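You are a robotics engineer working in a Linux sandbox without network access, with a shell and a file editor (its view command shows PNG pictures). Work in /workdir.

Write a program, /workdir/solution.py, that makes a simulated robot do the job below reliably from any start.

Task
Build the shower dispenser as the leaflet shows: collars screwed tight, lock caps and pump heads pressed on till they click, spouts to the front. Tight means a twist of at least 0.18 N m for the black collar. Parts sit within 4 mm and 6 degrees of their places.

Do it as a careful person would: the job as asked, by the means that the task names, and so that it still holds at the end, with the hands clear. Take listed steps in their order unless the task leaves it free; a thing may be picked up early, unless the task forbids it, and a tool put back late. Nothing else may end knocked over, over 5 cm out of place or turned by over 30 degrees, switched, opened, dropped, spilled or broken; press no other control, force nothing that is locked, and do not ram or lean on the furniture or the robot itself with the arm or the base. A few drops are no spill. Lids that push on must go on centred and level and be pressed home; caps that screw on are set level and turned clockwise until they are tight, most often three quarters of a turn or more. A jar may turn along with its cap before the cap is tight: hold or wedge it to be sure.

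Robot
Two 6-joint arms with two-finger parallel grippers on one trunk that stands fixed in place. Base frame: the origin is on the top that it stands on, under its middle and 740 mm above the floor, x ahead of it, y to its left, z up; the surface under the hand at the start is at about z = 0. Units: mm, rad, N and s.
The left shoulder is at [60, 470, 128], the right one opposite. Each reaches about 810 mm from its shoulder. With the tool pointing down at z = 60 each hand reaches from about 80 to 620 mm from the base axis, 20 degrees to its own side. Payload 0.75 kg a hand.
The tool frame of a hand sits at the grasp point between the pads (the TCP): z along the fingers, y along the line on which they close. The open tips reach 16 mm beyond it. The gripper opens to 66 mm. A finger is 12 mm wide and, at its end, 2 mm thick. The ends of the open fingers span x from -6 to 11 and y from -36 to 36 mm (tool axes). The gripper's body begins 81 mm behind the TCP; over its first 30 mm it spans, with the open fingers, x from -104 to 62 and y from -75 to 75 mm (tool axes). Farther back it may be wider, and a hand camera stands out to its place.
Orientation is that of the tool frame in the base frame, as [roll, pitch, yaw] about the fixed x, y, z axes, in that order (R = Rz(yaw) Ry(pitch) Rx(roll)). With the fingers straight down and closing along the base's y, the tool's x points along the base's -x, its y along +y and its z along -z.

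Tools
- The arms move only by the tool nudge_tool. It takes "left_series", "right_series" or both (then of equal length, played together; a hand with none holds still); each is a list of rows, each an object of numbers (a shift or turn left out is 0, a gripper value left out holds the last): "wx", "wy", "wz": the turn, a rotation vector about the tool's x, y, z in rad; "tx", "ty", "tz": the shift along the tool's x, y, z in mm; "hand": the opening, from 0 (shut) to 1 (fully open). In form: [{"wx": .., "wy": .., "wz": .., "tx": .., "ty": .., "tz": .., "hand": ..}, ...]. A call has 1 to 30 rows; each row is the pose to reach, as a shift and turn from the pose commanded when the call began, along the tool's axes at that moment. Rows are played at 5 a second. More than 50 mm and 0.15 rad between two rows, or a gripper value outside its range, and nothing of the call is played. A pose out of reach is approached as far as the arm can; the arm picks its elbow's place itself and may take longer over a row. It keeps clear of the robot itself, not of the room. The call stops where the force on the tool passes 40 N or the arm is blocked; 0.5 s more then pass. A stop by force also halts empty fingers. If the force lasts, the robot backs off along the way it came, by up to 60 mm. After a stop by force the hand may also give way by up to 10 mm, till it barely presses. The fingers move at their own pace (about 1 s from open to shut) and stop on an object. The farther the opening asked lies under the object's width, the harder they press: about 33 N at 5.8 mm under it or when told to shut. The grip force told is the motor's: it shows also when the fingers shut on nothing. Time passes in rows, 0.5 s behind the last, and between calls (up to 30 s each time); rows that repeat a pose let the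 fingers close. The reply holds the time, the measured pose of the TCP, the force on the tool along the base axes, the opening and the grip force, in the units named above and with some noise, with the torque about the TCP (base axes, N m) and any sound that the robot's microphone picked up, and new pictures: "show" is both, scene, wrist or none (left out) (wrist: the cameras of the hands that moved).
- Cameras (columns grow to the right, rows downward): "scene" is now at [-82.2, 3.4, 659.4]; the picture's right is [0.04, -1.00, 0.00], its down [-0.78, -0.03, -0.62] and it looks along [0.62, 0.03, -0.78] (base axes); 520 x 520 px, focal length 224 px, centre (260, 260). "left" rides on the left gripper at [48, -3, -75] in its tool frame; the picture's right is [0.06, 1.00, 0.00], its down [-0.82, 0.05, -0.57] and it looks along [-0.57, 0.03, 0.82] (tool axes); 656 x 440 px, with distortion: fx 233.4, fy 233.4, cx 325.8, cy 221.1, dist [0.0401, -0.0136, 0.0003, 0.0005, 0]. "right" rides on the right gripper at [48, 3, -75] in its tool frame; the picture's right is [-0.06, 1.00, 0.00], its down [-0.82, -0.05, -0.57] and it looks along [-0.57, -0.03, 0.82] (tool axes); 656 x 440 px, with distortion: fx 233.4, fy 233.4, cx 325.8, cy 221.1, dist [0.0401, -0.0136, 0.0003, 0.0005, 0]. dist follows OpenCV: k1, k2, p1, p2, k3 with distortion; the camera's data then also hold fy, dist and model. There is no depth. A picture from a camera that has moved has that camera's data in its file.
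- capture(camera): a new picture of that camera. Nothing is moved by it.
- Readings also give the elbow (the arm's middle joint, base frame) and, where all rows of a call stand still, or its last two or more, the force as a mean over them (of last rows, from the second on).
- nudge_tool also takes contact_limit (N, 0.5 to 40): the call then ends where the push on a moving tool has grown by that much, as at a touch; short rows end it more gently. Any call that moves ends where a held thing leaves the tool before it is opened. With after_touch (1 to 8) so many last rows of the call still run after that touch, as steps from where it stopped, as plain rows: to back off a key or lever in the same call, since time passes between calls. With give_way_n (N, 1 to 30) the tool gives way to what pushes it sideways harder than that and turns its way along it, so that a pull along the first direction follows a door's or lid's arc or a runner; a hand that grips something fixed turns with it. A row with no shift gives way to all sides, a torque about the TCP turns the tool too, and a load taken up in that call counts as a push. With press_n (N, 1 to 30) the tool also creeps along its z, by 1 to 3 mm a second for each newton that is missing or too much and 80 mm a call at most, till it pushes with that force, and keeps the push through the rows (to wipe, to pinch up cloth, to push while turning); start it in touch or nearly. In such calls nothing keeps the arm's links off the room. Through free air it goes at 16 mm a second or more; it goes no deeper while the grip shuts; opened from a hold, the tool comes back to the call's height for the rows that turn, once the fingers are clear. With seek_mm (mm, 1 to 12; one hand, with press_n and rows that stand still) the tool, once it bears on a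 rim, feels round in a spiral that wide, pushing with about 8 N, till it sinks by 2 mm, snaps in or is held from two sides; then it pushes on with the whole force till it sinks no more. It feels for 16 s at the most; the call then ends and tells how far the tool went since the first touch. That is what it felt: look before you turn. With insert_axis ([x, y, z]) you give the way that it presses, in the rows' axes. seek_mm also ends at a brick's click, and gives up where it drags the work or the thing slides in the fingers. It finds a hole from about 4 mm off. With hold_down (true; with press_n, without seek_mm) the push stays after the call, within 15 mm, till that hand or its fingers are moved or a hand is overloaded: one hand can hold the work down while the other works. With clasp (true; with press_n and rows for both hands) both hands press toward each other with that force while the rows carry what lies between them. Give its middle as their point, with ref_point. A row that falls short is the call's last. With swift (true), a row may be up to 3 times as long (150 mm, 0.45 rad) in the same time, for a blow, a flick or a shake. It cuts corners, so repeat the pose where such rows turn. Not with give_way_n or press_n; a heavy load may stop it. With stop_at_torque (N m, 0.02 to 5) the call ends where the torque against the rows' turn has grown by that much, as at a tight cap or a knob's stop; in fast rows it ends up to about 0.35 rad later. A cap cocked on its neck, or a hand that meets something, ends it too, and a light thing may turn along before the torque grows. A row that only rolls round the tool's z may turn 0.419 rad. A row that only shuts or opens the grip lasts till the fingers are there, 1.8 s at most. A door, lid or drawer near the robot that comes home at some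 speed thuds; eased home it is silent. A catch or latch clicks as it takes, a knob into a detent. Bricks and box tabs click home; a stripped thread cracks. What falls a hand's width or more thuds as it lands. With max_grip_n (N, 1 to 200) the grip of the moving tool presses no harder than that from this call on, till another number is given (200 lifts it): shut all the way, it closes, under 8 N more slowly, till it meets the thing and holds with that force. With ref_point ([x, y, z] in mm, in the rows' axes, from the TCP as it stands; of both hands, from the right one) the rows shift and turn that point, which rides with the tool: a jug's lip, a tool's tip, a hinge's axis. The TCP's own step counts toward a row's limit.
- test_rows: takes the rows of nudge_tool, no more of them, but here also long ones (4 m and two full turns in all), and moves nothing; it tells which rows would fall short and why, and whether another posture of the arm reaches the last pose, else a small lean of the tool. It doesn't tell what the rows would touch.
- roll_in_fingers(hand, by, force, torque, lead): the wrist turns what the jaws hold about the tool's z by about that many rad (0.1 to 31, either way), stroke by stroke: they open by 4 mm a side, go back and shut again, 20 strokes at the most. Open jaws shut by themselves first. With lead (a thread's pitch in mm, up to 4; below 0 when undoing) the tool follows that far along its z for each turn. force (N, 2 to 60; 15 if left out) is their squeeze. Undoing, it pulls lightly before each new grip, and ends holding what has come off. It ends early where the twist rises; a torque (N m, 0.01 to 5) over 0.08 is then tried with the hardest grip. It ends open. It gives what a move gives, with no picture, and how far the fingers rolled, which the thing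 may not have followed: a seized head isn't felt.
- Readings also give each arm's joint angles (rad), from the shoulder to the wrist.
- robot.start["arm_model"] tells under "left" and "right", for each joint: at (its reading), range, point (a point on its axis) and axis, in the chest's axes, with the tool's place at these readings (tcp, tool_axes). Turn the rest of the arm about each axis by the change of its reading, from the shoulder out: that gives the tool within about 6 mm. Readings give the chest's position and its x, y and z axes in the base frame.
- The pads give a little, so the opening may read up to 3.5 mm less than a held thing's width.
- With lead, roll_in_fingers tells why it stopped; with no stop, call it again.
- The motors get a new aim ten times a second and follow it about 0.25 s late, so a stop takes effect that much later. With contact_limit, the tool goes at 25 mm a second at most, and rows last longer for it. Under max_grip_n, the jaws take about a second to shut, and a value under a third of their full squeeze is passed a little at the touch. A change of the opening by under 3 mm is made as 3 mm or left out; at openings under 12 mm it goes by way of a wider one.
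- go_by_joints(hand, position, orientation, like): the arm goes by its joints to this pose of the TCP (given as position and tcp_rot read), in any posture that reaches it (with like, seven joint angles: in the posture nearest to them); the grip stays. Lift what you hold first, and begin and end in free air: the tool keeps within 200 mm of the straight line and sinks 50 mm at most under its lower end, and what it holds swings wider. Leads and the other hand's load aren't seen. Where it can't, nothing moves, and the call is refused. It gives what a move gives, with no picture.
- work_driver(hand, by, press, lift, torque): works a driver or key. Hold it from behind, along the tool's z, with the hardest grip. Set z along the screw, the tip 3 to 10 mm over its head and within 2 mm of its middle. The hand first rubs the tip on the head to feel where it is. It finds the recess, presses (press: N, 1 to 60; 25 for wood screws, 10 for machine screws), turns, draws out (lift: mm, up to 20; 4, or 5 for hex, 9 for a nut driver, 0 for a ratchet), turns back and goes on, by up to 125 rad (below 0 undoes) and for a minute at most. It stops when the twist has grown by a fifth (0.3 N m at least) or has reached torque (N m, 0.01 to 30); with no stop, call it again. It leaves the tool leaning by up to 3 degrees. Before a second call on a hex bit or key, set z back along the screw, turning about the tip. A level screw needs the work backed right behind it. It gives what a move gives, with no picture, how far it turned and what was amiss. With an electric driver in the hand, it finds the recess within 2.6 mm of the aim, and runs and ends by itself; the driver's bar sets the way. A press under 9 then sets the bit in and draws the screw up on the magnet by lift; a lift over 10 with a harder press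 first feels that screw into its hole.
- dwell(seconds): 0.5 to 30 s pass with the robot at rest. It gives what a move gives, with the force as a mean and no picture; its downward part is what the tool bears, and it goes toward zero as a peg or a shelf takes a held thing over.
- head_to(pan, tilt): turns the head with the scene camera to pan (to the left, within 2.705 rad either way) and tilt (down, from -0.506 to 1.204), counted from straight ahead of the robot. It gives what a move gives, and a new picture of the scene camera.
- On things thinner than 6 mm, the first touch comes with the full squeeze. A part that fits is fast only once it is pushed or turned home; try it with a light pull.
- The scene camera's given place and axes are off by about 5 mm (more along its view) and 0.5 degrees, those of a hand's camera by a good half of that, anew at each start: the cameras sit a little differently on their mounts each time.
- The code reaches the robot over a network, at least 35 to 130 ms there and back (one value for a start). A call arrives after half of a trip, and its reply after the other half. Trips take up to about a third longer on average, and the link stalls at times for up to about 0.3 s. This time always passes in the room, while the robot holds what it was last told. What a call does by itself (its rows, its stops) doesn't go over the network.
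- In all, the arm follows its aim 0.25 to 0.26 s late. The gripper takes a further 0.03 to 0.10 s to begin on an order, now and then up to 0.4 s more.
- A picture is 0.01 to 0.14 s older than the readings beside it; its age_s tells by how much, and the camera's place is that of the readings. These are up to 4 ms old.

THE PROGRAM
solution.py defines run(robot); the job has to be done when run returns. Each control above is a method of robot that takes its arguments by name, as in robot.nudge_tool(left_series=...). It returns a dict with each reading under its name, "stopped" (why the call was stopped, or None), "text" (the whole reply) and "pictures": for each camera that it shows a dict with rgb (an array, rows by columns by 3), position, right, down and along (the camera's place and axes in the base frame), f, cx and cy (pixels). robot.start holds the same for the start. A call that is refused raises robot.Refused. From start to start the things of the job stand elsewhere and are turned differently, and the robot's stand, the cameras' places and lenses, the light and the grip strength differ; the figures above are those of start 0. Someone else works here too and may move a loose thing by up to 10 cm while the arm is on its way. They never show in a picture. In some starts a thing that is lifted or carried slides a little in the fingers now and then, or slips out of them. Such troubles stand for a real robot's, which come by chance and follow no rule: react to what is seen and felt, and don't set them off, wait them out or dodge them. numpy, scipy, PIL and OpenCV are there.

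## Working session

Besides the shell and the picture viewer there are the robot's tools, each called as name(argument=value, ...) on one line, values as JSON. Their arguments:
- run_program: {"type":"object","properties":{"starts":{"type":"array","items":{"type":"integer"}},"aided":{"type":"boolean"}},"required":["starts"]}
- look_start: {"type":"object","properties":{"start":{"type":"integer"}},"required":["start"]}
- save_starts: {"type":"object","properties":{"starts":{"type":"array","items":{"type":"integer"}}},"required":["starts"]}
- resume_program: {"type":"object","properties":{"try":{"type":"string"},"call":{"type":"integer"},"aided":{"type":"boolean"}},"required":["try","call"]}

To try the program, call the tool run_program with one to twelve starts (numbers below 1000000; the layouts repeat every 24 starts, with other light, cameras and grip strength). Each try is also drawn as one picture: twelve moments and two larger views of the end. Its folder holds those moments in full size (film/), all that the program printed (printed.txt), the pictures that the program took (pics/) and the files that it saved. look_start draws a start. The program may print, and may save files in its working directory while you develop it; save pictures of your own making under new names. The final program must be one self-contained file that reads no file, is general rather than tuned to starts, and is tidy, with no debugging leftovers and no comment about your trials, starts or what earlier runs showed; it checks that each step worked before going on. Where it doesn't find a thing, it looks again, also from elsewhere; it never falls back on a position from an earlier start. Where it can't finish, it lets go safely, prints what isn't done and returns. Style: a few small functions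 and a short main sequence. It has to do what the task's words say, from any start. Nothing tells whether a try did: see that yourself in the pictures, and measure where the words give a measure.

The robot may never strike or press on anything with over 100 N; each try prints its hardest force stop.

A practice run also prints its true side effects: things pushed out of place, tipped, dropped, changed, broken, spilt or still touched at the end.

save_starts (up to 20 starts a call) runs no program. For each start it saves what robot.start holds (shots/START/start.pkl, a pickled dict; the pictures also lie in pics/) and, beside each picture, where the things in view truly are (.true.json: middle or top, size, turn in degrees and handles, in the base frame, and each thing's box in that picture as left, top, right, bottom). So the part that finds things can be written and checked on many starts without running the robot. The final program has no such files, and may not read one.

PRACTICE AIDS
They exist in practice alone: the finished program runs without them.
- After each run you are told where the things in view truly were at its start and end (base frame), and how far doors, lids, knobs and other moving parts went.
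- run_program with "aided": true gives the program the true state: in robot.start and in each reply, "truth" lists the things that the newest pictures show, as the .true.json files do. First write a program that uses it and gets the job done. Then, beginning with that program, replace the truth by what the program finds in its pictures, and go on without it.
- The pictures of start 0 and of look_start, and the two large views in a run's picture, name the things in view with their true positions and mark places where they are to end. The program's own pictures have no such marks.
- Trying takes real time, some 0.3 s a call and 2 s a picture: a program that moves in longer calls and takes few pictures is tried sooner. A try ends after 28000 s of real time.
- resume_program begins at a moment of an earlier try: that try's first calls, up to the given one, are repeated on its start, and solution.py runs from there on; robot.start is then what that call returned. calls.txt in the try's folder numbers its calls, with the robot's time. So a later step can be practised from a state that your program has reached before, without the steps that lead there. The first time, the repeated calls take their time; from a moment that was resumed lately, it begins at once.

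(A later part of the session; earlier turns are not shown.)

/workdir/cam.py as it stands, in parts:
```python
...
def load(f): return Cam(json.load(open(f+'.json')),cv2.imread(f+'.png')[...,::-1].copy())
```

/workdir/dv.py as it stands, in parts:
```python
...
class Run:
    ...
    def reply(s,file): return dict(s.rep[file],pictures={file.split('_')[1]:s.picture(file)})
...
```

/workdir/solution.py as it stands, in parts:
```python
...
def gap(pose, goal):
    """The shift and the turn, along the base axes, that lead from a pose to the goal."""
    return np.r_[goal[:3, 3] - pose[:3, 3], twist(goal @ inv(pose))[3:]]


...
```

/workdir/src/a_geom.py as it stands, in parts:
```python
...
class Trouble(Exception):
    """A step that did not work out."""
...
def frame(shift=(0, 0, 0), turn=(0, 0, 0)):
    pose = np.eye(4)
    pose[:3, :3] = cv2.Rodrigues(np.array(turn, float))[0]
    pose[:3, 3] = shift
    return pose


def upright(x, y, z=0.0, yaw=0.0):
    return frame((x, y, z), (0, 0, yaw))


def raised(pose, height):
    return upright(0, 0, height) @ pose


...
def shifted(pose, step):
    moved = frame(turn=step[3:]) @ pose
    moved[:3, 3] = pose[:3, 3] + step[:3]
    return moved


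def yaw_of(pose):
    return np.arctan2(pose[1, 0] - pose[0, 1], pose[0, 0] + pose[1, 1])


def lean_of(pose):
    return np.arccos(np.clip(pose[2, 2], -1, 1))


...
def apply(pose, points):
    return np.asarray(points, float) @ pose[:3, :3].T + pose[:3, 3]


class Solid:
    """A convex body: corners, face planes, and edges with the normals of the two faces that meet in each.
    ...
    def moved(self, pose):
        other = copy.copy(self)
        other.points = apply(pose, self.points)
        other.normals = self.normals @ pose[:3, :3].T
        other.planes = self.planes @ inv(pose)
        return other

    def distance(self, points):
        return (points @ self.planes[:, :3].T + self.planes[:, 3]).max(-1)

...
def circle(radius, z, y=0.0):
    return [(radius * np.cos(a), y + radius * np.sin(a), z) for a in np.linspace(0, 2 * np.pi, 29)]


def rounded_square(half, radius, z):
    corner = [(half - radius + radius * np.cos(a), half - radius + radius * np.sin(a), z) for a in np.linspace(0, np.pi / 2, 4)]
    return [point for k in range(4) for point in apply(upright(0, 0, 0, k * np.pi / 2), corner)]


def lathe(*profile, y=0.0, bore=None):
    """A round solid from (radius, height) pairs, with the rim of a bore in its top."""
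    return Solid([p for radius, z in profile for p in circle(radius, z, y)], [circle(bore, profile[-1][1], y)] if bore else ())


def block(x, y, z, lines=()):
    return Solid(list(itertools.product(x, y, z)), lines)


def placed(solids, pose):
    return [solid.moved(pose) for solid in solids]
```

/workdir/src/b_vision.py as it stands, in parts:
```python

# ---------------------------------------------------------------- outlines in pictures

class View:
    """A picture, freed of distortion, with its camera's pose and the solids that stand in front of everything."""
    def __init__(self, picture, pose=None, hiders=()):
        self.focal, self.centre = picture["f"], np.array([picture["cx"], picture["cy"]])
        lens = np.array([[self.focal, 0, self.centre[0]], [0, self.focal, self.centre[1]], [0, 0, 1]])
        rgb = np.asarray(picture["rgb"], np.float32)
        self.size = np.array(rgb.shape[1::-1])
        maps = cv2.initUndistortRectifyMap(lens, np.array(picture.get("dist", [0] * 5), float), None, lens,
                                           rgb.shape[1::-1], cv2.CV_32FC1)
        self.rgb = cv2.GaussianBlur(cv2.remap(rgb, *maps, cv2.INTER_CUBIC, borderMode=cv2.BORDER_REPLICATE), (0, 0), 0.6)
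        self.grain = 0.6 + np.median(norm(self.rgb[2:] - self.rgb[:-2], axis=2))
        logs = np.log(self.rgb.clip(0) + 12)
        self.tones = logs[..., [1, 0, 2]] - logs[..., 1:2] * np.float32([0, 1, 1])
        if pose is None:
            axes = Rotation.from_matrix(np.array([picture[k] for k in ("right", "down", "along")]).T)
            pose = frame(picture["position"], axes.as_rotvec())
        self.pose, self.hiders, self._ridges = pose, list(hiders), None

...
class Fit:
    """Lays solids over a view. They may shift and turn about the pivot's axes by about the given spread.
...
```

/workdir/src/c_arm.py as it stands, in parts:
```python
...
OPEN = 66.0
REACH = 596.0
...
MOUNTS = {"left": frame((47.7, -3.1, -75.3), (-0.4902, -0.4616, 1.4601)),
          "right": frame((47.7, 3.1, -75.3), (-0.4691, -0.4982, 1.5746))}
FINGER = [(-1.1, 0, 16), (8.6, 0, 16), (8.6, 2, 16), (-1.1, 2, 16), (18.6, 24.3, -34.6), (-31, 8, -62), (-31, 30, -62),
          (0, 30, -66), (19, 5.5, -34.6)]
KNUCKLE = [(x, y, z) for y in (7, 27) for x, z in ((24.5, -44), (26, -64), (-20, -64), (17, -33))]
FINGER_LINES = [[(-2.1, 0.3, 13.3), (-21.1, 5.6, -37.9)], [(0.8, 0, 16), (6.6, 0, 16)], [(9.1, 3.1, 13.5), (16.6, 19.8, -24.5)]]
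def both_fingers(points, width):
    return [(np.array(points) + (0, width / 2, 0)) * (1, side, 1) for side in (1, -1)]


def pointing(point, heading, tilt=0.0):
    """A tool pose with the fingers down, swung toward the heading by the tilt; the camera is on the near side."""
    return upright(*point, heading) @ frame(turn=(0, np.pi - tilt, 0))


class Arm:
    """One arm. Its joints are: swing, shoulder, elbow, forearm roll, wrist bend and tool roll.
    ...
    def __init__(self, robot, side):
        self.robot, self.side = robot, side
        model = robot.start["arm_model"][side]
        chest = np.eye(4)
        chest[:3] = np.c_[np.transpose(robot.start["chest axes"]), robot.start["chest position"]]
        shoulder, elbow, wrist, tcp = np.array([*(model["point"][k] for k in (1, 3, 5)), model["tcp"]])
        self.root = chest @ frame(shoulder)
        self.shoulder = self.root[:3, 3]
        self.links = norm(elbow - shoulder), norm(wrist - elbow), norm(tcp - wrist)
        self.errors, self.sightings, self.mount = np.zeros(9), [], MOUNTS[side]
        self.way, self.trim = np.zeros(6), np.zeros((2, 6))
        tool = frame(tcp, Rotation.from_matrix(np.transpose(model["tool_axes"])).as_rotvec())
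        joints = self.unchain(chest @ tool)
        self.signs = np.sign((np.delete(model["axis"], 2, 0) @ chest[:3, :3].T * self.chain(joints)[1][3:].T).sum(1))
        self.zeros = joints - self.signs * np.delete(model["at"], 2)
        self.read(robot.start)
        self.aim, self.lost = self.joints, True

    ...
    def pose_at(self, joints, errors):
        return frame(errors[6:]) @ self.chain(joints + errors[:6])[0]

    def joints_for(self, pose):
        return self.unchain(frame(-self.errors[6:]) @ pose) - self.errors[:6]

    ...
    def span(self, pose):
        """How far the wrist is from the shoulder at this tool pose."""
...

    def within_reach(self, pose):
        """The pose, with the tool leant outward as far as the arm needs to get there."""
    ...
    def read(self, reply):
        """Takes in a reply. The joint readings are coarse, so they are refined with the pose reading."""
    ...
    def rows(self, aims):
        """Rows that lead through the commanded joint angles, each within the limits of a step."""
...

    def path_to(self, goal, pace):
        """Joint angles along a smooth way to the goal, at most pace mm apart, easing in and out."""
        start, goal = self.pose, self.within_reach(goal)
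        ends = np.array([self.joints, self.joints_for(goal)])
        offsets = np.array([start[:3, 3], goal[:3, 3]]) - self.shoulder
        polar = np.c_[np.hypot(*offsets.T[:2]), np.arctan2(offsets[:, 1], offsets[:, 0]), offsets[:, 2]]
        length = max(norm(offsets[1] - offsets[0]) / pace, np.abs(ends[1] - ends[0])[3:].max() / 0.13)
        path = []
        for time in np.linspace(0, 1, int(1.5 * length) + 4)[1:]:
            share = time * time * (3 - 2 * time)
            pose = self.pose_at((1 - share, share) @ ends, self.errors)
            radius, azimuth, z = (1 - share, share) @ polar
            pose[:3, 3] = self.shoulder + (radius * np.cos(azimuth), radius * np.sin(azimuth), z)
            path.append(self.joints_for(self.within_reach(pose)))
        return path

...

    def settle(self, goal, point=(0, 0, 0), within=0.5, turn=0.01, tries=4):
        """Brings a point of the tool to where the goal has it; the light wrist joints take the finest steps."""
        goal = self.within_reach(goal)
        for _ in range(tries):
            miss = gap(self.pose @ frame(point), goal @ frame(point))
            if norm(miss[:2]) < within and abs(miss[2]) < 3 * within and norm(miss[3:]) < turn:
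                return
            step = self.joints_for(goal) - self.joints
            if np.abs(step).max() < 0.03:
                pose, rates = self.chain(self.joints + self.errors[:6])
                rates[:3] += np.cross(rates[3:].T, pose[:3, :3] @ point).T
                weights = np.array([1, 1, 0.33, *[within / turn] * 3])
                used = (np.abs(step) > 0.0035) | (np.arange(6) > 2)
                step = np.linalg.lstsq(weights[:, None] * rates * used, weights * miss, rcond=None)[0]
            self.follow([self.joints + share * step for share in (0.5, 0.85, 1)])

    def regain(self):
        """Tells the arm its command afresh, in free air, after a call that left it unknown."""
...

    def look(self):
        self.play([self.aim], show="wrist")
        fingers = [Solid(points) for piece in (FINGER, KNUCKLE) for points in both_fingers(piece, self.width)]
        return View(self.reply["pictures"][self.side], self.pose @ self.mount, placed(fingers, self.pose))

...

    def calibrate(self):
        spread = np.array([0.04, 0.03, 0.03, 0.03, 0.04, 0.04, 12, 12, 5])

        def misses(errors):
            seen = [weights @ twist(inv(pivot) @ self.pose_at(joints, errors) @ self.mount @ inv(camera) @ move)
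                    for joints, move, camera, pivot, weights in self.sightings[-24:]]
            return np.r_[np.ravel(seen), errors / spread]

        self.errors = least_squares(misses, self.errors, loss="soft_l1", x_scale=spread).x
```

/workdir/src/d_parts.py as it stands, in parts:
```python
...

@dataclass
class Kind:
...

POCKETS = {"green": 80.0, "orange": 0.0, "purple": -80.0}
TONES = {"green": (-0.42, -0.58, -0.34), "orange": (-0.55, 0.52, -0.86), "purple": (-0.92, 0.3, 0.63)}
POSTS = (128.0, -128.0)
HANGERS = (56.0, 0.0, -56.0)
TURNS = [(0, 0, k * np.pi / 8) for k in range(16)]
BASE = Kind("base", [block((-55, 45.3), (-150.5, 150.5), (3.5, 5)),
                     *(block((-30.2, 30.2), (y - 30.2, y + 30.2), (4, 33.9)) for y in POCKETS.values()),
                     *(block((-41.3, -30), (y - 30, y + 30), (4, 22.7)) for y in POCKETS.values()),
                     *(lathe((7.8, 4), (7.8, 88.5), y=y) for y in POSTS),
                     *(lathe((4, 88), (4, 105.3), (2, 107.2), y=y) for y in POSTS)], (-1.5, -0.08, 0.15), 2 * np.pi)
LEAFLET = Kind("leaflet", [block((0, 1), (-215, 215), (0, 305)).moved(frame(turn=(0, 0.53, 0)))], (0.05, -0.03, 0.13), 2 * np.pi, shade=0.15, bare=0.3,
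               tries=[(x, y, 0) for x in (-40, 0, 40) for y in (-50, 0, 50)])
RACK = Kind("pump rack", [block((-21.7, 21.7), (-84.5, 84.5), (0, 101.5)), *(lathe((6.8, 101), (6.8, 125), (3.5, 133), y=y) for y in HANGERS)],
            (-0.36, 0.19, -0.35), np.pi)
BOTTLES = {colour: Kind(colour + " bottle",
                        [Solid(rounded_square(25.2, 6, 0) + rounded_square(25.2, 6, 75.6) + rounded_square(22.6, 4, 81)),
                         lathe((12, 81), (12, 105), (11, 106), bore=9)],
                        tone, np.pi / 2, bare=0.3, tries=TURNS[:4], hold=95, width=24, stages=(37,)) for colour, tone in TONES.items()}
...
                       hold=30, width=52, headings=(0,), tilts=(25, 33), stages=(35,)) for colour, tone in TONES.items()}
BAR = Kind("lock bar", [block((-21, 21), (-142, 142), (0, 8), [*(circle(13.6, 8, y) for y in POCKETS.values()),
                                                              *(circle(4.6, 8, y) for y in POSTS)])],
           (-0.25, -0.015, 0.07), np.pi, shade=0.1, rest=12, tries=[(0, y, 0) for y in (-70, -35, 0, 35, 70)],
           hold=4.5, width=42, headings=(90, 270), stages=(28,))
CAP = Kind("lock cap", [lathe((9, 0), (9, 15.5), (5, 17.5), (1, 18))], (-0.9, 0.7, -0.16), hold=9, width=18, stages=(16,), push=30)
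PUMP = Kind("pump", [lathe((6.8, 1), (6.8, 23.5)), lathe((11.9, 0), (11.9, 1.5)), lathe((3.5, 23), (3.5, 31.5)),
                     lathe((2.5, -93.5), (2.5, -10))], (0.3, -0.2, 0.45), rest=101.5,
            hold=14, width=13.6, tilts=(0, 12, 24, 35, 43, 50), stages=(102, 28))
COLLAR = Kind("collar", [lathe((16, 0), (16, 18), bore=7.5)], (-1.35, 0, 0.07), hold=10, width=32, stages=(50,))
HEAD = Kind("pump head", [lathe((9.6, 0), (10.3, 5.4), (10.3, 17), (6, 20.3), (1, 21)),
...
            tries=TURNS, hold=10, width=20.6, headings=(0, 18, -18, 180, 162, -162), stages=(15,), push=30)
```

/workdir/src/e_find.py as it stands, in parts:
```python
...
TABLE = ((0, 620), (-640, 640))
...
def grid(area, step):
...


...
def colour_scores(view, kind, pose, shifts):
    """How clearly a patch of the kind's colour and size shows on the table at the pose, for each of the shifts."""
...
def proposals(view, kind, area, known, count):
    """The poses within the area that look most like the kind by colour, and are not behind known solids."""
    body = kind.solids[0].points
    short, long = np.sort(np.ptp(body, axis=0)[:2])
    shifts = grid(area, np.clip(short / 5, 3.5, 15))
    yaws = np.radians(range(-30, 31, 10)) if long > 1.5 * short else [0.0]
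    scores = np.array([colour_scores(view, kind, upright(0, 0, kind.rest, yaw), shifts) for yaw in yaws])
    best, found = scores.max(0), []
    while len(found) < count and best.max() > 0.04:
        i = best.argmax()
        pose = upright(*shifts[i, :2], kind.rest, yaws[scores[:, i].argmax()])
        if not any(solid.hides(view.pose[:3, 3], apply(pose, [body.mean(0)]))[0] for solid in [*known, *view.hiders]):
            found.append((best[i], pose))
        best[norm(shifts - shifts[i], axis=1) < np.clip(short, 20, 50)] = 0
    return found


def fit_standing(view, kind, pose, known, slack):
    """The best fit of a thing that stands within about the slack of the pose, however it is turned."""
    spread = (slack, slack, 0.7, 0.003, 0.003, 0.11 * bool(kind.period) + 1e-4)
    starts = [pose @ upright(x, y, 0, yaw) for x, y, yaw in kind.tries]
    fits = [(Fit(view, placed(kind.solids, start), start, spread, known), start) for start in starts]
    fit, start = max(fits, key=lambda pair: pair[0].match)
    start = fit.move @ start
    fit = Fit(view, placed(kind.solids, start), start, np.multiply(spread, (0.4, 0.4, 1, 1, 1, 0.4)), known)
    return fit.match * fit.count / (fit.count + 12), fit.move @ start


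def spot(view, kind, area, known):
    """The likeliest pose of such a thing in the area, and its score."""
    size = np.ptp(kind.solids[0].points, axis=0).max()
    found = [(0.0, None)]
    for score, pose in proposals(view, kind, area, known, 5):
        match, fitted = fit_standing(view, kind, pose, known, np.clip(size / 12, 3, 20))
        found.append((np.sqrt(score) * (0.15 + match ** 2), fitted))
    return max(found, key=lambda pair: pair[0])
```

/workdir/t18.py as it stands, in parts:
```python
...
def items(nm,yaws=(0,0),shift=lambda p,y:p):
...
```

```bash
cd /workdir && python3 - <<'EOF'
s=open('src/d_parts.py').read()
head=s[s.index('@dataclass'):s.index('POCKETS =')]
s=s.replace(head,'''@dataclass(eq=False)
class Kind:
    """A shape, with its origin in the middle of the face that it stands on, and how it is found and handled."""
    name: str
    solids: list                    # the first is its main body
    tone: tuple                     # against the table, as logarithms: brightness, red over green, blue over green
    period: float = 0.0             # the least turn after which it looks the same; 0 if it is round
    shade: float = 0.35             # how much its brightness counts
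    bare: float = 1.0               # how much of the table around it is bare
    rest: float = 0.0               # how high its origin lies where it is laid out
    stand: tuple = ()               # the solids that it lies on there
    tries: tuple = ((0, 0, 0),)     # x, y and yaw, from a rough pose, at which its outline is tried
    tips: tuple = (0, 0, 4)         # where the fingers take it: between them, and at the height of their tips
    width: float = 0.0              # across the grip
    room: float = 6.0               # between it and each open finger
    headings: tuple = tuple(range(0, 360, 15))      # of its grips, in degrees
    tilts: tuple = (-12, 0, 12, 24, 35)
    stages: tuple = ()              # heights over its place at which it is lined up on the way in
    snap: float = 0.0               # how far it has to be pressed home with force


@dataclass(eq=False)
class Thing:
    kind: Kind
    pose: np.ndarray

    @property
    def solids(self):
        return placed(self.kind.solids, self.pose)


''')
s=s[:s.index('LEAFLET =')]+'''LEAFLET = Kind("leaflet", [block((0, 1), (-215, 215), (0, 305)).moved(frame(turn=(0, 0.53, 0)))], (0.05, -0.03, 0.13), 2 * np.pi,
               shade=0.15, bare=0.3, tries=[(x, y, 0) for x in (-40, 0, 40) for y in (-50, 0, 50)])
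RACK = Kind("pump rack", [block((-21.7, 21.7), (-84.5, 84.5), (0, 101.5))], (-0.36, 0.19, -0.35), np.pi)
BOTTLES = {colour: Kind(colour + " bottle",
                        [Solid(rounded_square(25.2, 6, 0) + rounded_square(25.2, 6, 75.6) + rounded_square(22.6, 4, 81)),
                         lathe((12, 81), (12, 105), (11, 106), bore=9)],
                        tone, np.pi / 2, bare=0.3, tries=TURNS[:4], tips=(0, 0, 86), width=24, room=8, stages=(37,))
           for colour, tone in TONES.items()}
PLATES = {colour: Kind(colour + " name plate", [block((-3.5, 3.5), (-26, 26), (0, 36))], tone, 2 * np.pi, bare=0.1, rest=4,
                       stand=[block((-14, 14), (-34, 34), (-4, 10))], tips=(-2.5, 0, 25), width=52, room=2.5, headings=(0,),
                       tilts=(26, 33), stages=(34,)) for colour, tone in TONES.items()}
BAR = Kind("lock bar", [block((-21, 21), (-142, 142), (0, 8), [*(circle(13.6, 8, y) for y in POCKETS.values()),
                                                              *(circle(4.6, 8, y) for y in POSTS)])],
           (-0.27, -0.01, 0.06), np.pi, shade=0.2, rest=12, stand=[block((-30, 30), (y - 7, y + 7), (-12, 0)) for y in (35, -35)],
           tries=[(0, y, 0) for y in (-70, -35, 0, 35, 70)], tips=(0, 0, -0.5), width=42, room=4, headings=(90, 270), stages=(28,))
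CAP = Kind("lock cap", [lathe((9, 0), (9, 15.5), (5, 17.5), (1, 18))], (-0.9, 0.7, -0.16), width=18, stages=(16,), snap=6)
PUMP = Kind("pump", [lathe((6.8, 1), (6.8, 23.5)), lathe((11.9, 0), (11.9, 1.5)), lathe((3.5, 23), (3.5, 31.5)),
                     lathe((2.5, -93.5), (2.5, -10))], (0.0, -0.03, 0.13), rest=101.5, tips=(0, 0, 5), width=13.6,
            tilts=(0, 12, 24, 35, 43, 50), stages=(102, 30))
COLLAR = Kind("collar", [lathe((16, 0), (16, 18), bore=7.5)], (-1.35, 0, 0.07), width=32, room=5, stages=(50,))
HEAD = Kind("pump head", [lathe((9.6, 0), (10.3, 5.4), (10.3, 17), (6, 20.3), (1, 21)),
                          lathe((2.4, 10), (2.4, 32.6)).moved(frame((0, 0, 14), (0, -np.pi / 2, 0)))], (-0.45, 0.02, 0), 2 * np.pi,
            tries=TURNS, tips=(0, 0, 5), width=20.6, headings=(0, 18, -18, 180, 162, -162), stages=(15,), snap=6)
'''
open('src/d_parts.py','w').write(s)

s=open('src/e_find.py').read()
s=s[:s.index('def spot(')]+'''def spot(view, kind, known, guess=None):
    """The likeliest pose of such a thing, near the guess if there is one, and how well its outline matches there."""
    size = np.ptp(kind.solids[0].points, axis=0).max()
    area = TABLE if guess is None else guess[:2, 3:] + (-125, 125)
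    found = [(0.0, 0.0, None)]
    for pose in proposals(view, kind, area, known, 6 if guess is None else 3) + [guess] * (guess is not None):
        match, pose = fit_standing(view, kind, pose, known, np.clip(size / 12, 3 if guess is None else 5, 20))
        colour = colour_scores(view, kind, pose, np.zeros((1, 3)))[0]
        if colour > 0.05 or norm(kind.tone[1:]) < 0.3:
            far = 0 if guess is None else norm(gap(guess, pose)[:2]) / 120
            found.append((np.sqrt(max(colour, 0) + 0.1) * (0.15 + match ** 2) / (1 + far ** 2), match, pose))
    return max(found, key=lambda entry: entry[0])[1:]
'''
s=s.replace("found.append((best[i], pose))","found.append(pose)").replace("    return fit.match * fit.count / (fit.count + 12), fit.move @ start","    return fit.match * fit.count / (fit.count + 12), fit.move @ start")
open('src/e_find.py','w').write(s)

s=open('src/c_arm.py').read()
old=s[s.index('    def path_to(self'):s.index('    def settle(')]
s=s.replace(old,'''    def path(self, start, goal, pace=35.0):
        """Joint angles along a straight way, at most pace mm apart, easing in and out while the wrist turns evenly."""
        ends = np.array([self.joints_for(start), self.joints_for(goal)])
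        length = max(norm(gap(start, goal)[:3]) / pace, np.abs(ends[1] - ends[0]).max() / 0.13)
        path = []
        for time in np.linspace(0, 1, int(1.5 * length) + 4)[1:]:
            share = time * time * (3 - 2 * time)
            pose = self.pose_at((1 - share, share) @ ends, self.errors)
            point = (1 - share) * start[:3, 3] + share * goal[:3, 3]
            swings = [np.arctan2(*(p - self.shoulder)[1::-1]) for p in (pose[:3, 3], point)]
            path.append(self.joints_for(self.within_reach(shifted(pose, np.r_[point - pose[:3, 3], 0, 0, swings[1] - swings[0]]))))
        return path

    def plumb(self, start, rise, pace=8.0):
        """Joint angles along a way straight up or down."""
        times = np.linspace(0, 1, int(1.5 * abs(rise) / pace) + 3)[1:]
        return [self.joints_for(self.within_reach(raised(start, rise * t * t * (3 - 2 * t)))) for t in times]

    def go(self, path):
        """A move through free air."""
        if not self.follow(path):
            raise Trouble(f"the {self.side} arm was stopped: {self.reply['stopped']}")

''')
open('src/c_arm.py','w').write(s)
EOF
cat > src/f_plan.py <<'EOF'


# ---------------------------------------------------------------- choosing grips

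HOVER = 45.0
ROBOT = [lathe((50, 0), (50, 12)), lathe((25, 0), (25, 500)).moved(frame(turn=(0, -0.25, 0))),
         *(lathe(*profile, y=y).moved(frame((60, 0, 0))) for y in (470, -470)
           for profile in (((100, 0), (100, 20)), ((55, 0), (55, 150))))]
HAND_BOXES = [((-33, 33), (-75, 75), (-81,)), ((-33, 33), (-75, 75), (-120,)), ((44, 68), (-22, 22), (-74, -100)),
              ((-115, -40), (-30, 30), (-95, -147))]
HAND = np.array([(x, y, z) for xs, ys, zs in HAND_BOXES for z in zs
                 for x in np.linspace(*xs, 1 + int(np.ptp(xs) / 10)) for y in np.linspace(*ys, 1 + int(np.ptp(ys) / 10))])


def dots(solids):
    """Points along the edges of solids, a few mm apart."""
    ends = [solid.points[edge] for solid in solids for edge in solid.edges]
    return np.unique(np.vstack([np.linspace(a, b, 2 + int(norm(b - a) / 6)) for a, b in ends]).round(), axis=0)


FINGER_DOTS = dots([Solid(FINGER), Solid(KNUCKLE)])


def clearances(arm, tool, opening, obstacles, load=np.zeros((0, 3))):
    """How far the hand, the forearm and the points of a load stay from the table and from each obstacle."""
    swing, shoulder = arm.joints_for(tool)[:2]
    elbow = apply(arm.root @ frame(turn=(0, 0, swing)) @ frame(turn=(0, shoulder, 0)), (0, 0, arm.links[0]))
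    limb = np.linspace(apply(tool, (0, 0, -arm.links[2])), elbow, 10)
    fine = apply(tool, np.vstack([*both_fingers(FINGER_DOTS, opening), load]))
    points = np.vstack([fine, apply(tool, HAND), limb])
    padding = np.repeat([0, 4, 45], [len(fine), len(HAND), len(limb)])
    return np.array([(points[:, 2] - padding).min(), *((solid.distance(points) - padding).min() for solid in obstacles)])


def strain(arm, tool):
    """How awkward the arm's posture is at a tool pose; infinite where it cannot be taken."""
    _, _, elbow, forearm, bend, roll = arm.joints_for(tool)
    if arm.span(tool) > REACH or elbow > 2.8 or not 0.2 < bend < 2.05 or abs(forearm) > 1.3 or abs(roll) > 2.3:
        return np.inf
    return 0.3 * roll ** 2 + 0.5 * forearm ** 2 + (max(arm.span(tool) - 565, 0) / 25) ** 2 + (max(0.45 - bend, 0) / 0.2) ** 2


def crowding(arm, tool, opening, obstacles):
    """How cramped the hand is at a tool pose; infinite where it would touch something."""
    gaps = clearances(arm, tool, opening, obstacles)
    return np.inf if gaps.min() < 1 else np.sum((np.maximum(12 - gaps[1:], 0) / 6) ** 2)


def grip_on(kind, heading, tilt):
    """The tool's pose in a part's own frame, for a heading and a tilt in degrees."""
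    tool = pointing(kind.tips, np.radians(heading), np.radians(tilt)) @ frame((-2.5 if tilt else 0, 0, -9))
    return raised(tool, kind.tips[2] - apply(tool, FINGER)[:, 2].min())


@dataclass
class Plan:
    cost: float
    arm: Arm
    grip: np.ndarray        # the tool in the part's frame
    spin: np.ndarray        # the turn of the part at its goal that leaves it looking the same


def best_plan(arms, kind, start, goal, obstacles, tilts=None):
    """The easiest way for one arm to take a part from the start to the goal, or None."""
    opening, known = kind.width + 2 * kind.room, {}

    def cached(rate, arm, tool, *more):
        key = rate, arm.side, (tool.round(2) + 0).tobytes()
        if key not in known:
            known[key] = rate(arm, tool, *more)
        return known[key]

    def posture(arm, tool):
        return strain(arm, tool) + strain(arm, raised(tool, max(HOVER, kind.stages[0])))

    spins = [upright(0, 0, 0, yaw) for yaw in np.arange(0, 6.28, kind.period or np.pi / 12)]
    plans = []
    for arm, tilt, heading in itertools.product(arms, tilts or kind.tilts, kind.headings):
        grip = grip_on(kind, heading, tilt)
        cost = cached(posture, arm, start @ grip) + (tilt / 20) ** 2
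        plans += [Plan(cost + cached(posture, arm, goal @ spin @ grip), arm, grip, spin) for spin in spins if cost < np.inf]
    best = Plan(np.inf, None, None, None)
    for plan in sorted(plans, key=lambda plan: plan.cost):
        if plan.cost >= best.cost:
            break
        plan.cost += sum(cached(crowding, plan.arm, pose @ plan.grip, opening, obstacles) for pose in (start, goal @ plan.spin))
        best = min(best, plan, key=lambda plan: plan.cost)
    return best if best.arm else None
EOF
cat > src/g_bench.py <<'EOF'


# ---------------------------------------------------------------- the bench: what is where, and getting about

LAID_OUT = [*BOTTLES.values(), BAR, *PLATES.values(), *[CAP] * 2, *[COLLAR] * 3, *[HEAD] * 3]
PANS = (0.0, 0.4, -0.4)
BASE_VIEWS = ((0, 25, 150, 200), (40, 15, 110, 190), (-35, 40, 200, 190), (0, 5, 60, 185), (70, 20, 120, 185), (0, 45, 260, 230),
              (20, 35, 170, 210), (-20, 20, 110, 200))


class Bench:
    """The robot's two arms and all that it knows of the things before it."""

    def __init__(self, robot):
        self.robot, self.arms = robot, [Arm(robot, side) for side in ("left", "right")]
        self.built, self.fixed, self.loose = [], [], []
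        self.wanted, self.stands, self.mistaken, self.surveys = list(LAID_OUT), {}, [], 0

    def solids(self, without=None):
        things = [thing for thing in self.built + self.fixed + self.loose if thing is not without]
        return ROBOT + [solid for thing in things for solid in thing.solids] + sum(self.stands.values(), [])

    def travel(self, arm, goal, load=None):
        """Goes up, across and down to the goal, no higher than it takes to clear everything. A load is a held thing."""
        goal, obstacles = arm.within_reach(goal), self.solids(load)
        points = dots(placed(load.kind.solids, inv(arm.pose) @ load.pose)) if load else np.zeros((0, 3))
        for height in max(arm.pose[2, 3], goal[2, 3]) + np.arange(0, 220, 15):
            start, end = (arm.within_reach(raised(pose, height - pose[2, 3])) for pose in (arm.pose, goal))
            across = arm.path(start, end)
            if all(clearances(arm, arm.pose_at(joints, arm.errors), arm.width, obstacles, points).min() > 14 for joints in across):
                up = arm.path(arm.pose, start, 20) if height > arm.pose[2, 3] + 1 else []
                down = arm.path(end, goal, 15) if height > goal[2, 3] + 1 else []
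                return arm.go(up + across + down)
        raise Trouble(f"no clear way for the {arm.side} arm")

    def park(self, but=None):
        """Takes the arms to the sides of the table, out of each other's way and out of the head's view."""
        for arm in self.arms:
            side = np.sign(arm.shoulder[1])
            rest = pointing(arm.shoulder + (260, 40 * side, 130), 0.15 * side)
            if arm is not but and norm(gap(arm.pose, rest)[:3]) > 40:
                arm.regain()
                self.travel(arm, rest)

    def register(self, view, hiders=()):
        """The move that carries the built-up dispenser to where a hand's view shows it."""
        solids = [solid for thing in self.built for solid in thing.solids]
        hiders = [*hiders, *(solid for thing in self.loose for solid in thing.solids)]
        for scale in (1, 3):
            fit = Fit(view, solids, view.pose, scale * np.array([2, 2, 2, 0.008, 0.008, 0.008]), hiders)
            if fit.match > 0.5:
                return fit.move
        raise Trouble("the dispenser is not seen where it should be")

    def survey(self):
        """Looks over the table with the head, each time from another side, and notes where everything stands."""
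        self.park()
        view = View(self.robot.head_to(pan=PANS[self.surveys % len(PANS)], tilt=1.0)["pictures"]["scene"])
        self.surveys += 1
        if not self.built:
            match, pose = spot(view, BASE, ROBOT)
            if match < 0.4:
                raise Trouble("the dispenser's base is not found")
            self.built.append(Thing(BASE, upright(*pose[:2, 3], 0, yaw_of(pose))))
        base = self.built[0]
        fit = Fit(view, base.solids, base.pose, (5, 5, 8, 0.003, 0.003, 0.015), [s for t in self.built[1:] for s in t.solids])
        view.pose = inv(fit.move) @ view.pose
        self.loose, self.stands = [thing for thing in self.loose if thing.kind is PUMP], self.stands
        for kind in self.wanted[:3] + [k for k in (RACK, LEAFLET) if k not in [t.kind for t in self.fixed]] + self.wanted[3:]:
            match, pose = spot(view, kind, self.solids() + self.mistaken)
            if pose is not None:
                self.note(Thing(kind, pose))

    def note(self, thing):
        (self.fixed if thing.kind in (RACK, LEAFLET) else self.loose).append(thing)
        if thing.kind is RACK:
            self.loose += [Thing(PUMP, thing.pose @ upright(0, y, PUMP.rest)) for y in HANGERS]

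    def calibrate(self, arm):
        """Learns the camera's place on the hand and the arm's offsets, from views of the base."""
        base, seen = self.built[0], []
        bearing = np.arctan2(*(base.pose[:3, 3] - arm.shoulder)[1::-1])
        self.park(but=arm)
        for swing, tilt, back, height in BASE_VIEWS:
            heading = bearing - np.sign(bearing) * np.radians(swing)
            point = apply(upright(*base.pose[:2, 3], 0, heading), (-back, 0, height))
            tool = arm.within_reach(pointing(point, heading, np.radians(tilt)))
            if len(seen) < 6 and strain(arm, tool) < np.inf and clearances(arm, tool, OPEN, self.solids()).min() > 25:
                self.travel(arm, tool)
                seen.append((arm.look().picture, arm.joints))
        arm.find_mount([picture for picture, _ in seen])
        hiders = [solid for thing in self.loose for solid in thing.solids]
        for picture, joints in seen + seen:
            if not any(joints is sighting[0] for sighting in arm.sightings):
                view = arm.view(picture, joints)
                pivot = frame(arm.pose_at(joints, arm.errors)[:3, 3])
                fit = Fit(view, base.solids, pivot, np.repeat((5, 0.02) if arm.sightings else (8, 0.05), 3), hiders)
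                if fit.match > 0.6:
                    arm.learn(joints, view, fit, pivot)
        if len(arm.sightings) < 3:
            raise Trouble(f"the {arm.side} hand's camera does not find the base")

    def locate(self, view, part):
        """Updates a loose part and its neighbours from a hand's view."""
        match, pose = spot(view, part.kind, self.solids(part) + placed(part.kind.stand, part.pose), part.pose)
        if match < 0.4:
            self.mistaken += placed([lathe((20, 0), (20, 20))], part.pose)
            self.loose.remove(part)
            raise Trouble(f"the {part.kind.name} is not where it was seen")
        part.pose = pose
        for other in self.loose + self.fixed:
            if other is not part and norm(gap(other.pose, pose)[:2]) < 130:
                match, better = fit_standing(view, other.kind, other.pose, self.solids(other), 4)
                other.pose = better if match > 0.6 else other.pose

    def free_spots(self):
        """Bare places on the table that both arms reach, the roomiest first."""
        spots = grid(((110, 300), (-140, 141)), 20) + (0, 0, 5)
        room = np.min([solid.distance(spots) for solid in self.solids()], axis=0)
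        ranks = np.argsort(norm(spots - (200, 0, 0), axis=1) / 10 - np.minimum(room, 70))
        return [spots[i, :2] for i in ranks[:12] if room[i] > 38]
EOF
cat > src/h_job.py <<'EOF'


# ---------------------------------------------------------------- handling parts

def take(bench, part, goal):
    """Looks at a part till its pose is sure, grips it in a way that suits the goal, and lifts it."""
    kind = part.kind
    for _ in range(5):
        plan = best_plan(bench.arms, kind, part.pose, goal, bench.solids(part))
        if plan is None:
            return None
        arm, before = plan.arm, part.pose
        bench.park(but=arm)
        bench.travel(arm, raised(part.pose @ plan.grip, HOVER))
        bench.locate(arm.look(), part)
        change = gap(before, part.pose)
        if norm(change[:3]) < 8 and norm(change[3:]) < 0.15 and crowding(arm, part.pose @ plan.grip, kind.width + 2 * kind.room,
                                                                         bench.solids(part)) < np.inf:
            break
    else:
        raise Trouble(f"the {kind.name} does not keep still")
    close_on(arm, kind, part.pose @ plan.grip)
    held = inv(arm.pose) @ part.pose
    held[1, 3] -= apply(held, kind.tips)[1]
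    bench.loose.remove(part)
    bench.wanted.remove(kind) if kind is not PUMP else None
    if kind.stand and part.pose[2, 3] > kind.rest / 2:
        bench.stands[kind] = placed(kind.stand, part.pose)
    arm.go(arm.plumb(arm.pose, kind.stages[0]))
    part.pose = arm.pose @ held
    return plan


def close_on(arm, kind, tool, shut=True):
    """From above a part, lowers the opened fingers around it and shuts them."""
    above = raised(tool, kind.solids[-1].points[:, 2].max() * 0 + max(s.points[:, 2].max() for s in kind.solids) - kind.tips[2] + 3)
    arm.grip(kind.width + 2 * kind.room)
    arm.go(arm.path(arm.pose, above, 10))
    arm.settle(above, (0, 0, 10), within=0.7, turn=0.02)
    arm.go(arm.plumb(above, tool[2, 3] - above[2, 3], 5))
    arm.settle(tool, (0, 0, 10), within=0.5, turn=0.02, tries=2)
    if shut:
        arm.grip(0)
        if not kind.width - 4.5 < arm.width < kind.width + 2:
            raise Trouble(f"the fingers did not close on the {kind.name}")


def in_hand(arm, view, part):
    """Updates the pose of a held part, which may have slid between the pads, from the hand's view."""
    kind, across, axis = part.kind, arm.pose[:3, 1], part.pose[:3, 2]
    pivot = frame(apply(arm.pose, (2, 0, 9)), Rotation.from_matrix(np.c_[np.cross(across, axis), across, axis]).as_rotvec())
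    spin = 0.04 if kind.period and len(kind.headings) > 2 else 0.003
    for scale in (1, 2.5):
        fit = Fit(view, part.solids, pivot, np.array([1.2 * scale, 0.25, 1.2 * scale, 0.003, 0.025 * scale, spin * scale]))
        if fit.match > 0.5:
            part.pose = fit.move @ part.pose
            return


def line_up(bench, arm, part, host, offset, height):
    """Brings the held part to a height right over its place, going by the hand's view; gives that place."""
    for _ in range(3):
        held = inv(arm.pose) @ part.pose
        view = arm.look()
        part.pose = arm.pose @ held
        in_hand(arm, view, part)
        held, goal = inv(arm.pose) @ part.pose, offset
        if host:
            seen = Thing(host.kind, bench.register(view, part.solids) @ host.pose)
            goal = seen.pose @ offset
        lowest = apply(held, (0, 0, min(0, part.kind.stages[0] - height + min(s.points[:, 2].min() for s in part.kind.solids))))
        miss = gap(part.pose, raised(goal, height))
        arm.settle(raised(goal, height) @ inv(held), lowest, within=0.4, turn=0.008)
        part.pose = arm.pose @ held
        if norm(miss[:2]) < 2.5 and norm(miss[3:]) < 0.04:
            break
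    return goal


def lower(arm, tool, floor, push):
    """Sinks in short steps toward a height over the tool pose, and gives the height at which the tool stands then."""
    height = arm.pose[2, 3] - tool[2, 3]
    while height > floor + 0.3:
        aim = max(height - 6, floor - 1)
        done = arm.follow([arm.joints_for(raised(tool, h)) for h in np.linspace(height, aim, 4)[1:]], push, free=False)
        before, height = height, arm.pose[2, 3] - tool[2, 3]
        if not done or before - height < 1:
            break
    return height


def press(arm, tool, force):
    """Bears down with a growing force; gives the height left over the tool pose."""
    for push in np.linspace(0, force, 4)[1:]:
        here = raised(tool, arm.pose[2, 3] - tool[2, 3])
        if not arm.follow([arm.joints_for(here)] * 3, push, free=False):
            break
    return arm.pose[2, 3] - tool[2, 3]


def put(bench, arm, part, host, offset):
    """Sets the held part into its place at an offset from the host, or onto the table, and lets go."""
    kind = part.kind
    stages = kind.stages if host else (12,)
    goal = host.pose @ offset if host else offset
    held = inv(arm.pose) @ part.pose
    bench.travel(arm, raised(goal, stages[0]) @ inv(held), part)
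    part.pose = arm.pose @ held
    for attempt in range(3):
        for height, floor in zip(stages, [*stages[1:], -1]):
            goal = line_up(bench, arm, part, host, offset, height)
            held = inv(arm.pose) @ part.pose
            left = lower(arm, goal @ inv(held), floor, 0 if floor > 0 else 2)
            part.pose = arm.pose @ held
        if host and kind.snap and left < kind.snap + 2:
            left = press(arm, goal @ inv(held), 30)
        if left < (7 if kind is COLLAR else 3):
            break
        arm.follow(arm.plumb(arm.pose, stages[0] - left), free=False)
        arm.regain()
        part.pose = arm.pose @ held
    else:
        raise Trouble(f"the {kind.name} does not go into its place")
    arm.follow([arm.joints] * 2, free=False)
    part.pose = raised(host.pose @ offset if host else offset, max(left, 0) * (kind is COLLAR))
    arm.grip(kind.width + 2 * kind.room)
    arm.go(arm.plumb(arm.pose, HOVER))
    arm.regain()
    arm.grip(OPEN)


def inspect(bench, arm, part):
    """Updates the pose of a part on the dispenser from a look by the hand."""
    view = arm.look()
    move = bench.register(view, part.solids)
    view.pose, view.hiders = inv(move) @ view.pose, placed(view.hiders, inv(move))
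    fit = Fit(view, part.solids, part.pose, (1, 1, 1.5, 0.01, 0.01, 0.04 if part.kind.period else 1e-4), bench.solids(part))
    part.pose = fit.move @ part.pose
    return move


def screw(bench, collar):
    """Turns a collar that sits on its neck until it is tight."""
    plan = best_plan(bench.arms, COLLAR, collar.pose, collar.pose, bench.solids(collar), tilts=(0,))
    arm = plan.arm
    bench.park(but=arm)
    bench.travel(arm, raised(collar.pose @ plan.grip, HOVER))
    bench.built.remove(collar)
    move = inspect(bench, arm, collar)
    bench.built.append(collar)
    close_on(arm, COLLAR, move @ upright(*collar.pose[:3, 3]) @ plan.grip, shut=False)
    for _ in range(3):
        arm.read(bench.robot.roll_in_fingers(hand=arm.side, by=12, force=20, torque=0.3, lead=3))
        break
    arm.aim, arm.lost = arm.joints, True
    arm.follow(arm.plumb(arm.pose, HOVER))
    arm.regain()
    arm.grip(OPEN)
    bench.built.remove(collar)
    inspect(bench, arm, collar)
    bench.built.append(collar)


def install(bench, kind, host, offset):
    """Takes a part of the kind to its place, by way of the table if no one arm can do it."""
    goal = host.pose @ offset
    for attempt in range(6):
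        parts = sorted((thing for thing in bench.loose if thing.kind is kind), key=lambda thing: norm(gap(thing.pose, goal)[:2]))
        if not parts:
            bench.survey()
            continue
        part = parts[0]
        plan = take(bench, part, goal)
        if plan:
            put(bench, plan.arm, part, host, offset @ plan.spin)
            inspect(bench, plan.arm, part)
            bench.built.append(part)
            return part
        for x, y in bench.free_spots():
            plan = take(bench, part, upright(x, y))
            if plan:
                put(bench, plan.arm, part, None, upright(x, y) @ plan.spin)
                bench.loose.append(part)
                bench.wanted.append(kind)
                break
    raise Trouble(f"no way to put the {kind.name} in place")


def build(bench):
    bench.survey()
    for arm in reversed(bench.arms):
        bench.calibrate(arm)
    base = bench.built[0]
    bottles = [install(bench, BOTTLES[colour], base, upright(0, y, 5)) for colour, y in reversed(POCKETS.items())]
    for colour, y in POCKETS.items():
        install(bench, PLATES[colour], base, upright(-34.6, y, 5))
    install(bench, BAR, base, upright(0, 0, 88.5))
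    for y in POSTS:
        install(bench, CAP, base, upright(0, y, 96.5))
    pumps = [install(bench, PUMP, bottle, upright(0, 0, 106)) for bottle in reversed(bottles)]
    for pump in pumps:
        screw(bench, install(bench, COLLAR, pump, upright(0, 0, -13.5)))
    for pump in pumps:
        install(bench, HEAD, pump, upright(0, 0, 23.5, yaw_of(base.pose) - yaw_of(pump.pose)))


def run(robot):
    bench = Bench(robot)
    build(bench)
    bench.park()
EOF
python3 - <<'EOF'
s=open('/workdir/src/c_arm.py').read()
old=s[s.index('    def look(self):'):s.index('    def calibrate(self):')]
s=s.replace(old,'''    def view(self, picture, joints):
        tool = self.pose_at(joints, self.errors)
        fingers = [Solid(points) for piece in (FINGER, KNUCKLE) for points in both_fingers(piece, self.width)]
        return View(picture, tool @ self.mount, placed(fingers, tool))

    def look(self):
        self.play([self.aim], show="wrist")
        return self.view(self.reply["pictures"][self.side], self.joints)

    def find_mount(self, pictures):
        """Fixes the camera's place on the hand from the open fingers' edges in these pictures."""
        lines = [Solid(lines=both_fingers(line, self.width)) for line in FINGER_LINES]
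        drawn = MOUNTS[self.side]
        fits = [Fit(View(picture, drawn), lines, drawn, (4, 4, 4, 0.003, 0.003, 0.003)) for picture in pictures]
        step = np.median([fit.step for fit in fits if fit.match > 0.6] or [np.zeros(6)], axis=0)
        self.mount = drawn @ inv(frame(step[:3], step[3:]))

    def learn(self, joints, view, fit, pivot):
        """Refines the joint offsets with a view, taken at these joints, in which the base was fitted about the pivot."""
        noise = fit.covariance + np.diag(np.array([0.6, 0.6, 0.6, 0.003, 0.003, 0.003]) ** 2)
        self.sightings.append((joints, inv(pivot) @ fit.move @ pivot, inv(pivot) @ view.pose, pivot, inv(np.linalg.cholesky(noise))))
        self.calibrate()

''').replace("self.sightings[-24:]","self.sightings")
open('/workdir/src/c_arm.py','w').write(s)
s=open('/workdir/src/b_vision.py').read()
s=s.replace("self.pose, self.hiders, self._ridges = pose, list(hiders), None","self.picture, self.pose, self.hiders, self._ridges = picture, pose, list(hiders), None")
open('/workdir/src/b_vision.py','w').write(s)
EOF
cat > mock.py <<'EOF'
# ideal mock: kinematics only, vision replaced by the layout
from dv import *
import dv, traceback
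from multiprocessing import Pool
def layout(s):
    th=[]
    for c in('scene','left','right'):
        for t in json.load(open(f'shots/{s}/pics/000_{c}.true.json'))['things']:
            if not any(t['name']==u['name'] and t['centre']==u['centre'] for u in th): th.append(t)
    P=max([t['centre'] for t in th if 'tube' in t['name']],key=lambda p:p[1]); xb,yb=P[0]-99.5,P[1]+244
    L=[(BASE,upright(xb,yb)),(RACK,upright(P[0],P[1]-56)),(LEAFLET,upright(xb+(120 if s in(2,5,10) else 228),yb-60*(s in(2,10))))]
    for t in th:
        n=t['name'].split(); x,y=t['centre'][:2]; a=np.radians(t['yaw'])
        if n[-1]=='bottle': L.append((BOTTLES[n[0]],upright(x,y,0,a)))
        if n[-1]=='plate': L.append((PLATES[n[0]],upright(x,y,4)))
        if n[-1]=='bar': L.append((BAR,upright(x,y,12)))
        if n[-1]=='collar': L.append((COLLAR,upright(x,y)))
        if n[-1]=='head': L.append((HEAD,upright(x,y,0,a+np.pi/2*(1 if s%2 else -1))@frame((11,0,0))))
    rg=np.random.default_rng(s); n=0
    while n<2:
        p=np.array([xb-rg.uniform(80,190),yb-rg.uniform(40,200),5])
        if min(so.distance(p[None])[0] for k,T in L for so in placed(k.solids,T))>40 and norm(p)>90: L.append((CAP,upright(*p[:2]))); n+=1
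    return L
class MFit:
    def __init__(s,*a,**k): s.move=np.eye(4); s.match=.9; s.count=200; s.step=np.zeros(6); s.covariance=np.eye(6)*1e-4
class MView:
    def __init__(s,picture,pose=None,hiders=()): s.picture=picture; s.pose=np.eye(4) if pose is None else pose; s.hiders=list(hiders)
def one(s):
    L=layout(s); start=pickle.load(open(f'shots/{s}/start.pkl','rb')); out=[]; N=[0,0]
    class R:
        def head_to(s,**k): return dict(pictures=dict(scene={}))
        def roll_in_fingers(s,**k): return None
    R.start=start; used=[]
    def spot(view,kind,known,guess=None):
        if guess is not None: return .9,guess
        for i,(k,T) in enumerate(L):
            if k is kind and i not in used: used.append(i); return .9,T
        return 0,None
    def play(A,aims,opening=None,**k):
        N[0]+=1; N[1]+=len(A.rows(aims)); A.aim=aims[-1]; A.reply=dict(stopped=None,text='',pictures={A.side:{}})
        if opening is not None: A.width=opening or cur[0].width
        return True
    def follow(A,path,push=0,free=True,**k):
        play(A,path); A.joints=path[-1]; return True
    cur=[None]; rd=Arm.read; tk=dv.take
    def take(b,part,goal):
        cur[0]=part.kind; p=tk(b,part,goal)
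        if p: out.append('%s%s%d:%.0f'%(part.kind.name.split()[-1][:2],p.arm.side[0].upper(),round(57.3*(np.pi-lean_of(p.grip))),p.cost)+('>' if goal[2,3]==0 else ''))
        return p
    Arm.play=play; Arm.follow=follow; Arm.regain=lambda A:None; Arm.read=lambda A,r: r and rd(A,r)
    dv.spot=spot; dv.Fit=MFit; dv.View=MView; dv.take=take; dv.fit_standing=lambda v,k,p,*a:(.9,p); t=time.time()
    try: dv.run(R())
    except Trouble as e: out.append('!! '+str(e))
    except Exception: out.append(traceback.format_exc()[-500:])
    Arm.read=rd; dv.take=tk
    print(s,'%ds'%(time.time()-t),N,' '.join(out),flush=True)
if __name__=='__main__': Pool(2).map(one,[int(a) for a in sys.argv[1:]] or range(24),1)
EOF
export OMP_NUM_THREADS=1 OPENBLAS_NUM_THREADS=1; python3 mock.py 0 1
```

```text
0 14s [469, 3155] boL24:2 boR24:2 boL0:0 plL33:14 plL33:13 plL33:11 baL12:4 caL0:2 caR0:2 puR35:6 puR12:4 puR0:3 coR24:4 coR12:2 coR0:2 heL12:2 heR12:4 heR12:1
1 14s [469, 3130] boL12:1 boL0:0 boL0:0 plL33:14 plL33:13 plL33:10 baL0:3 caL0:2 caR0:2 puR43:9 puR24:5 puR12:3 coL24:3 coR24:4 coR0:2 heL0:1 heR24:6 heR0:3
```

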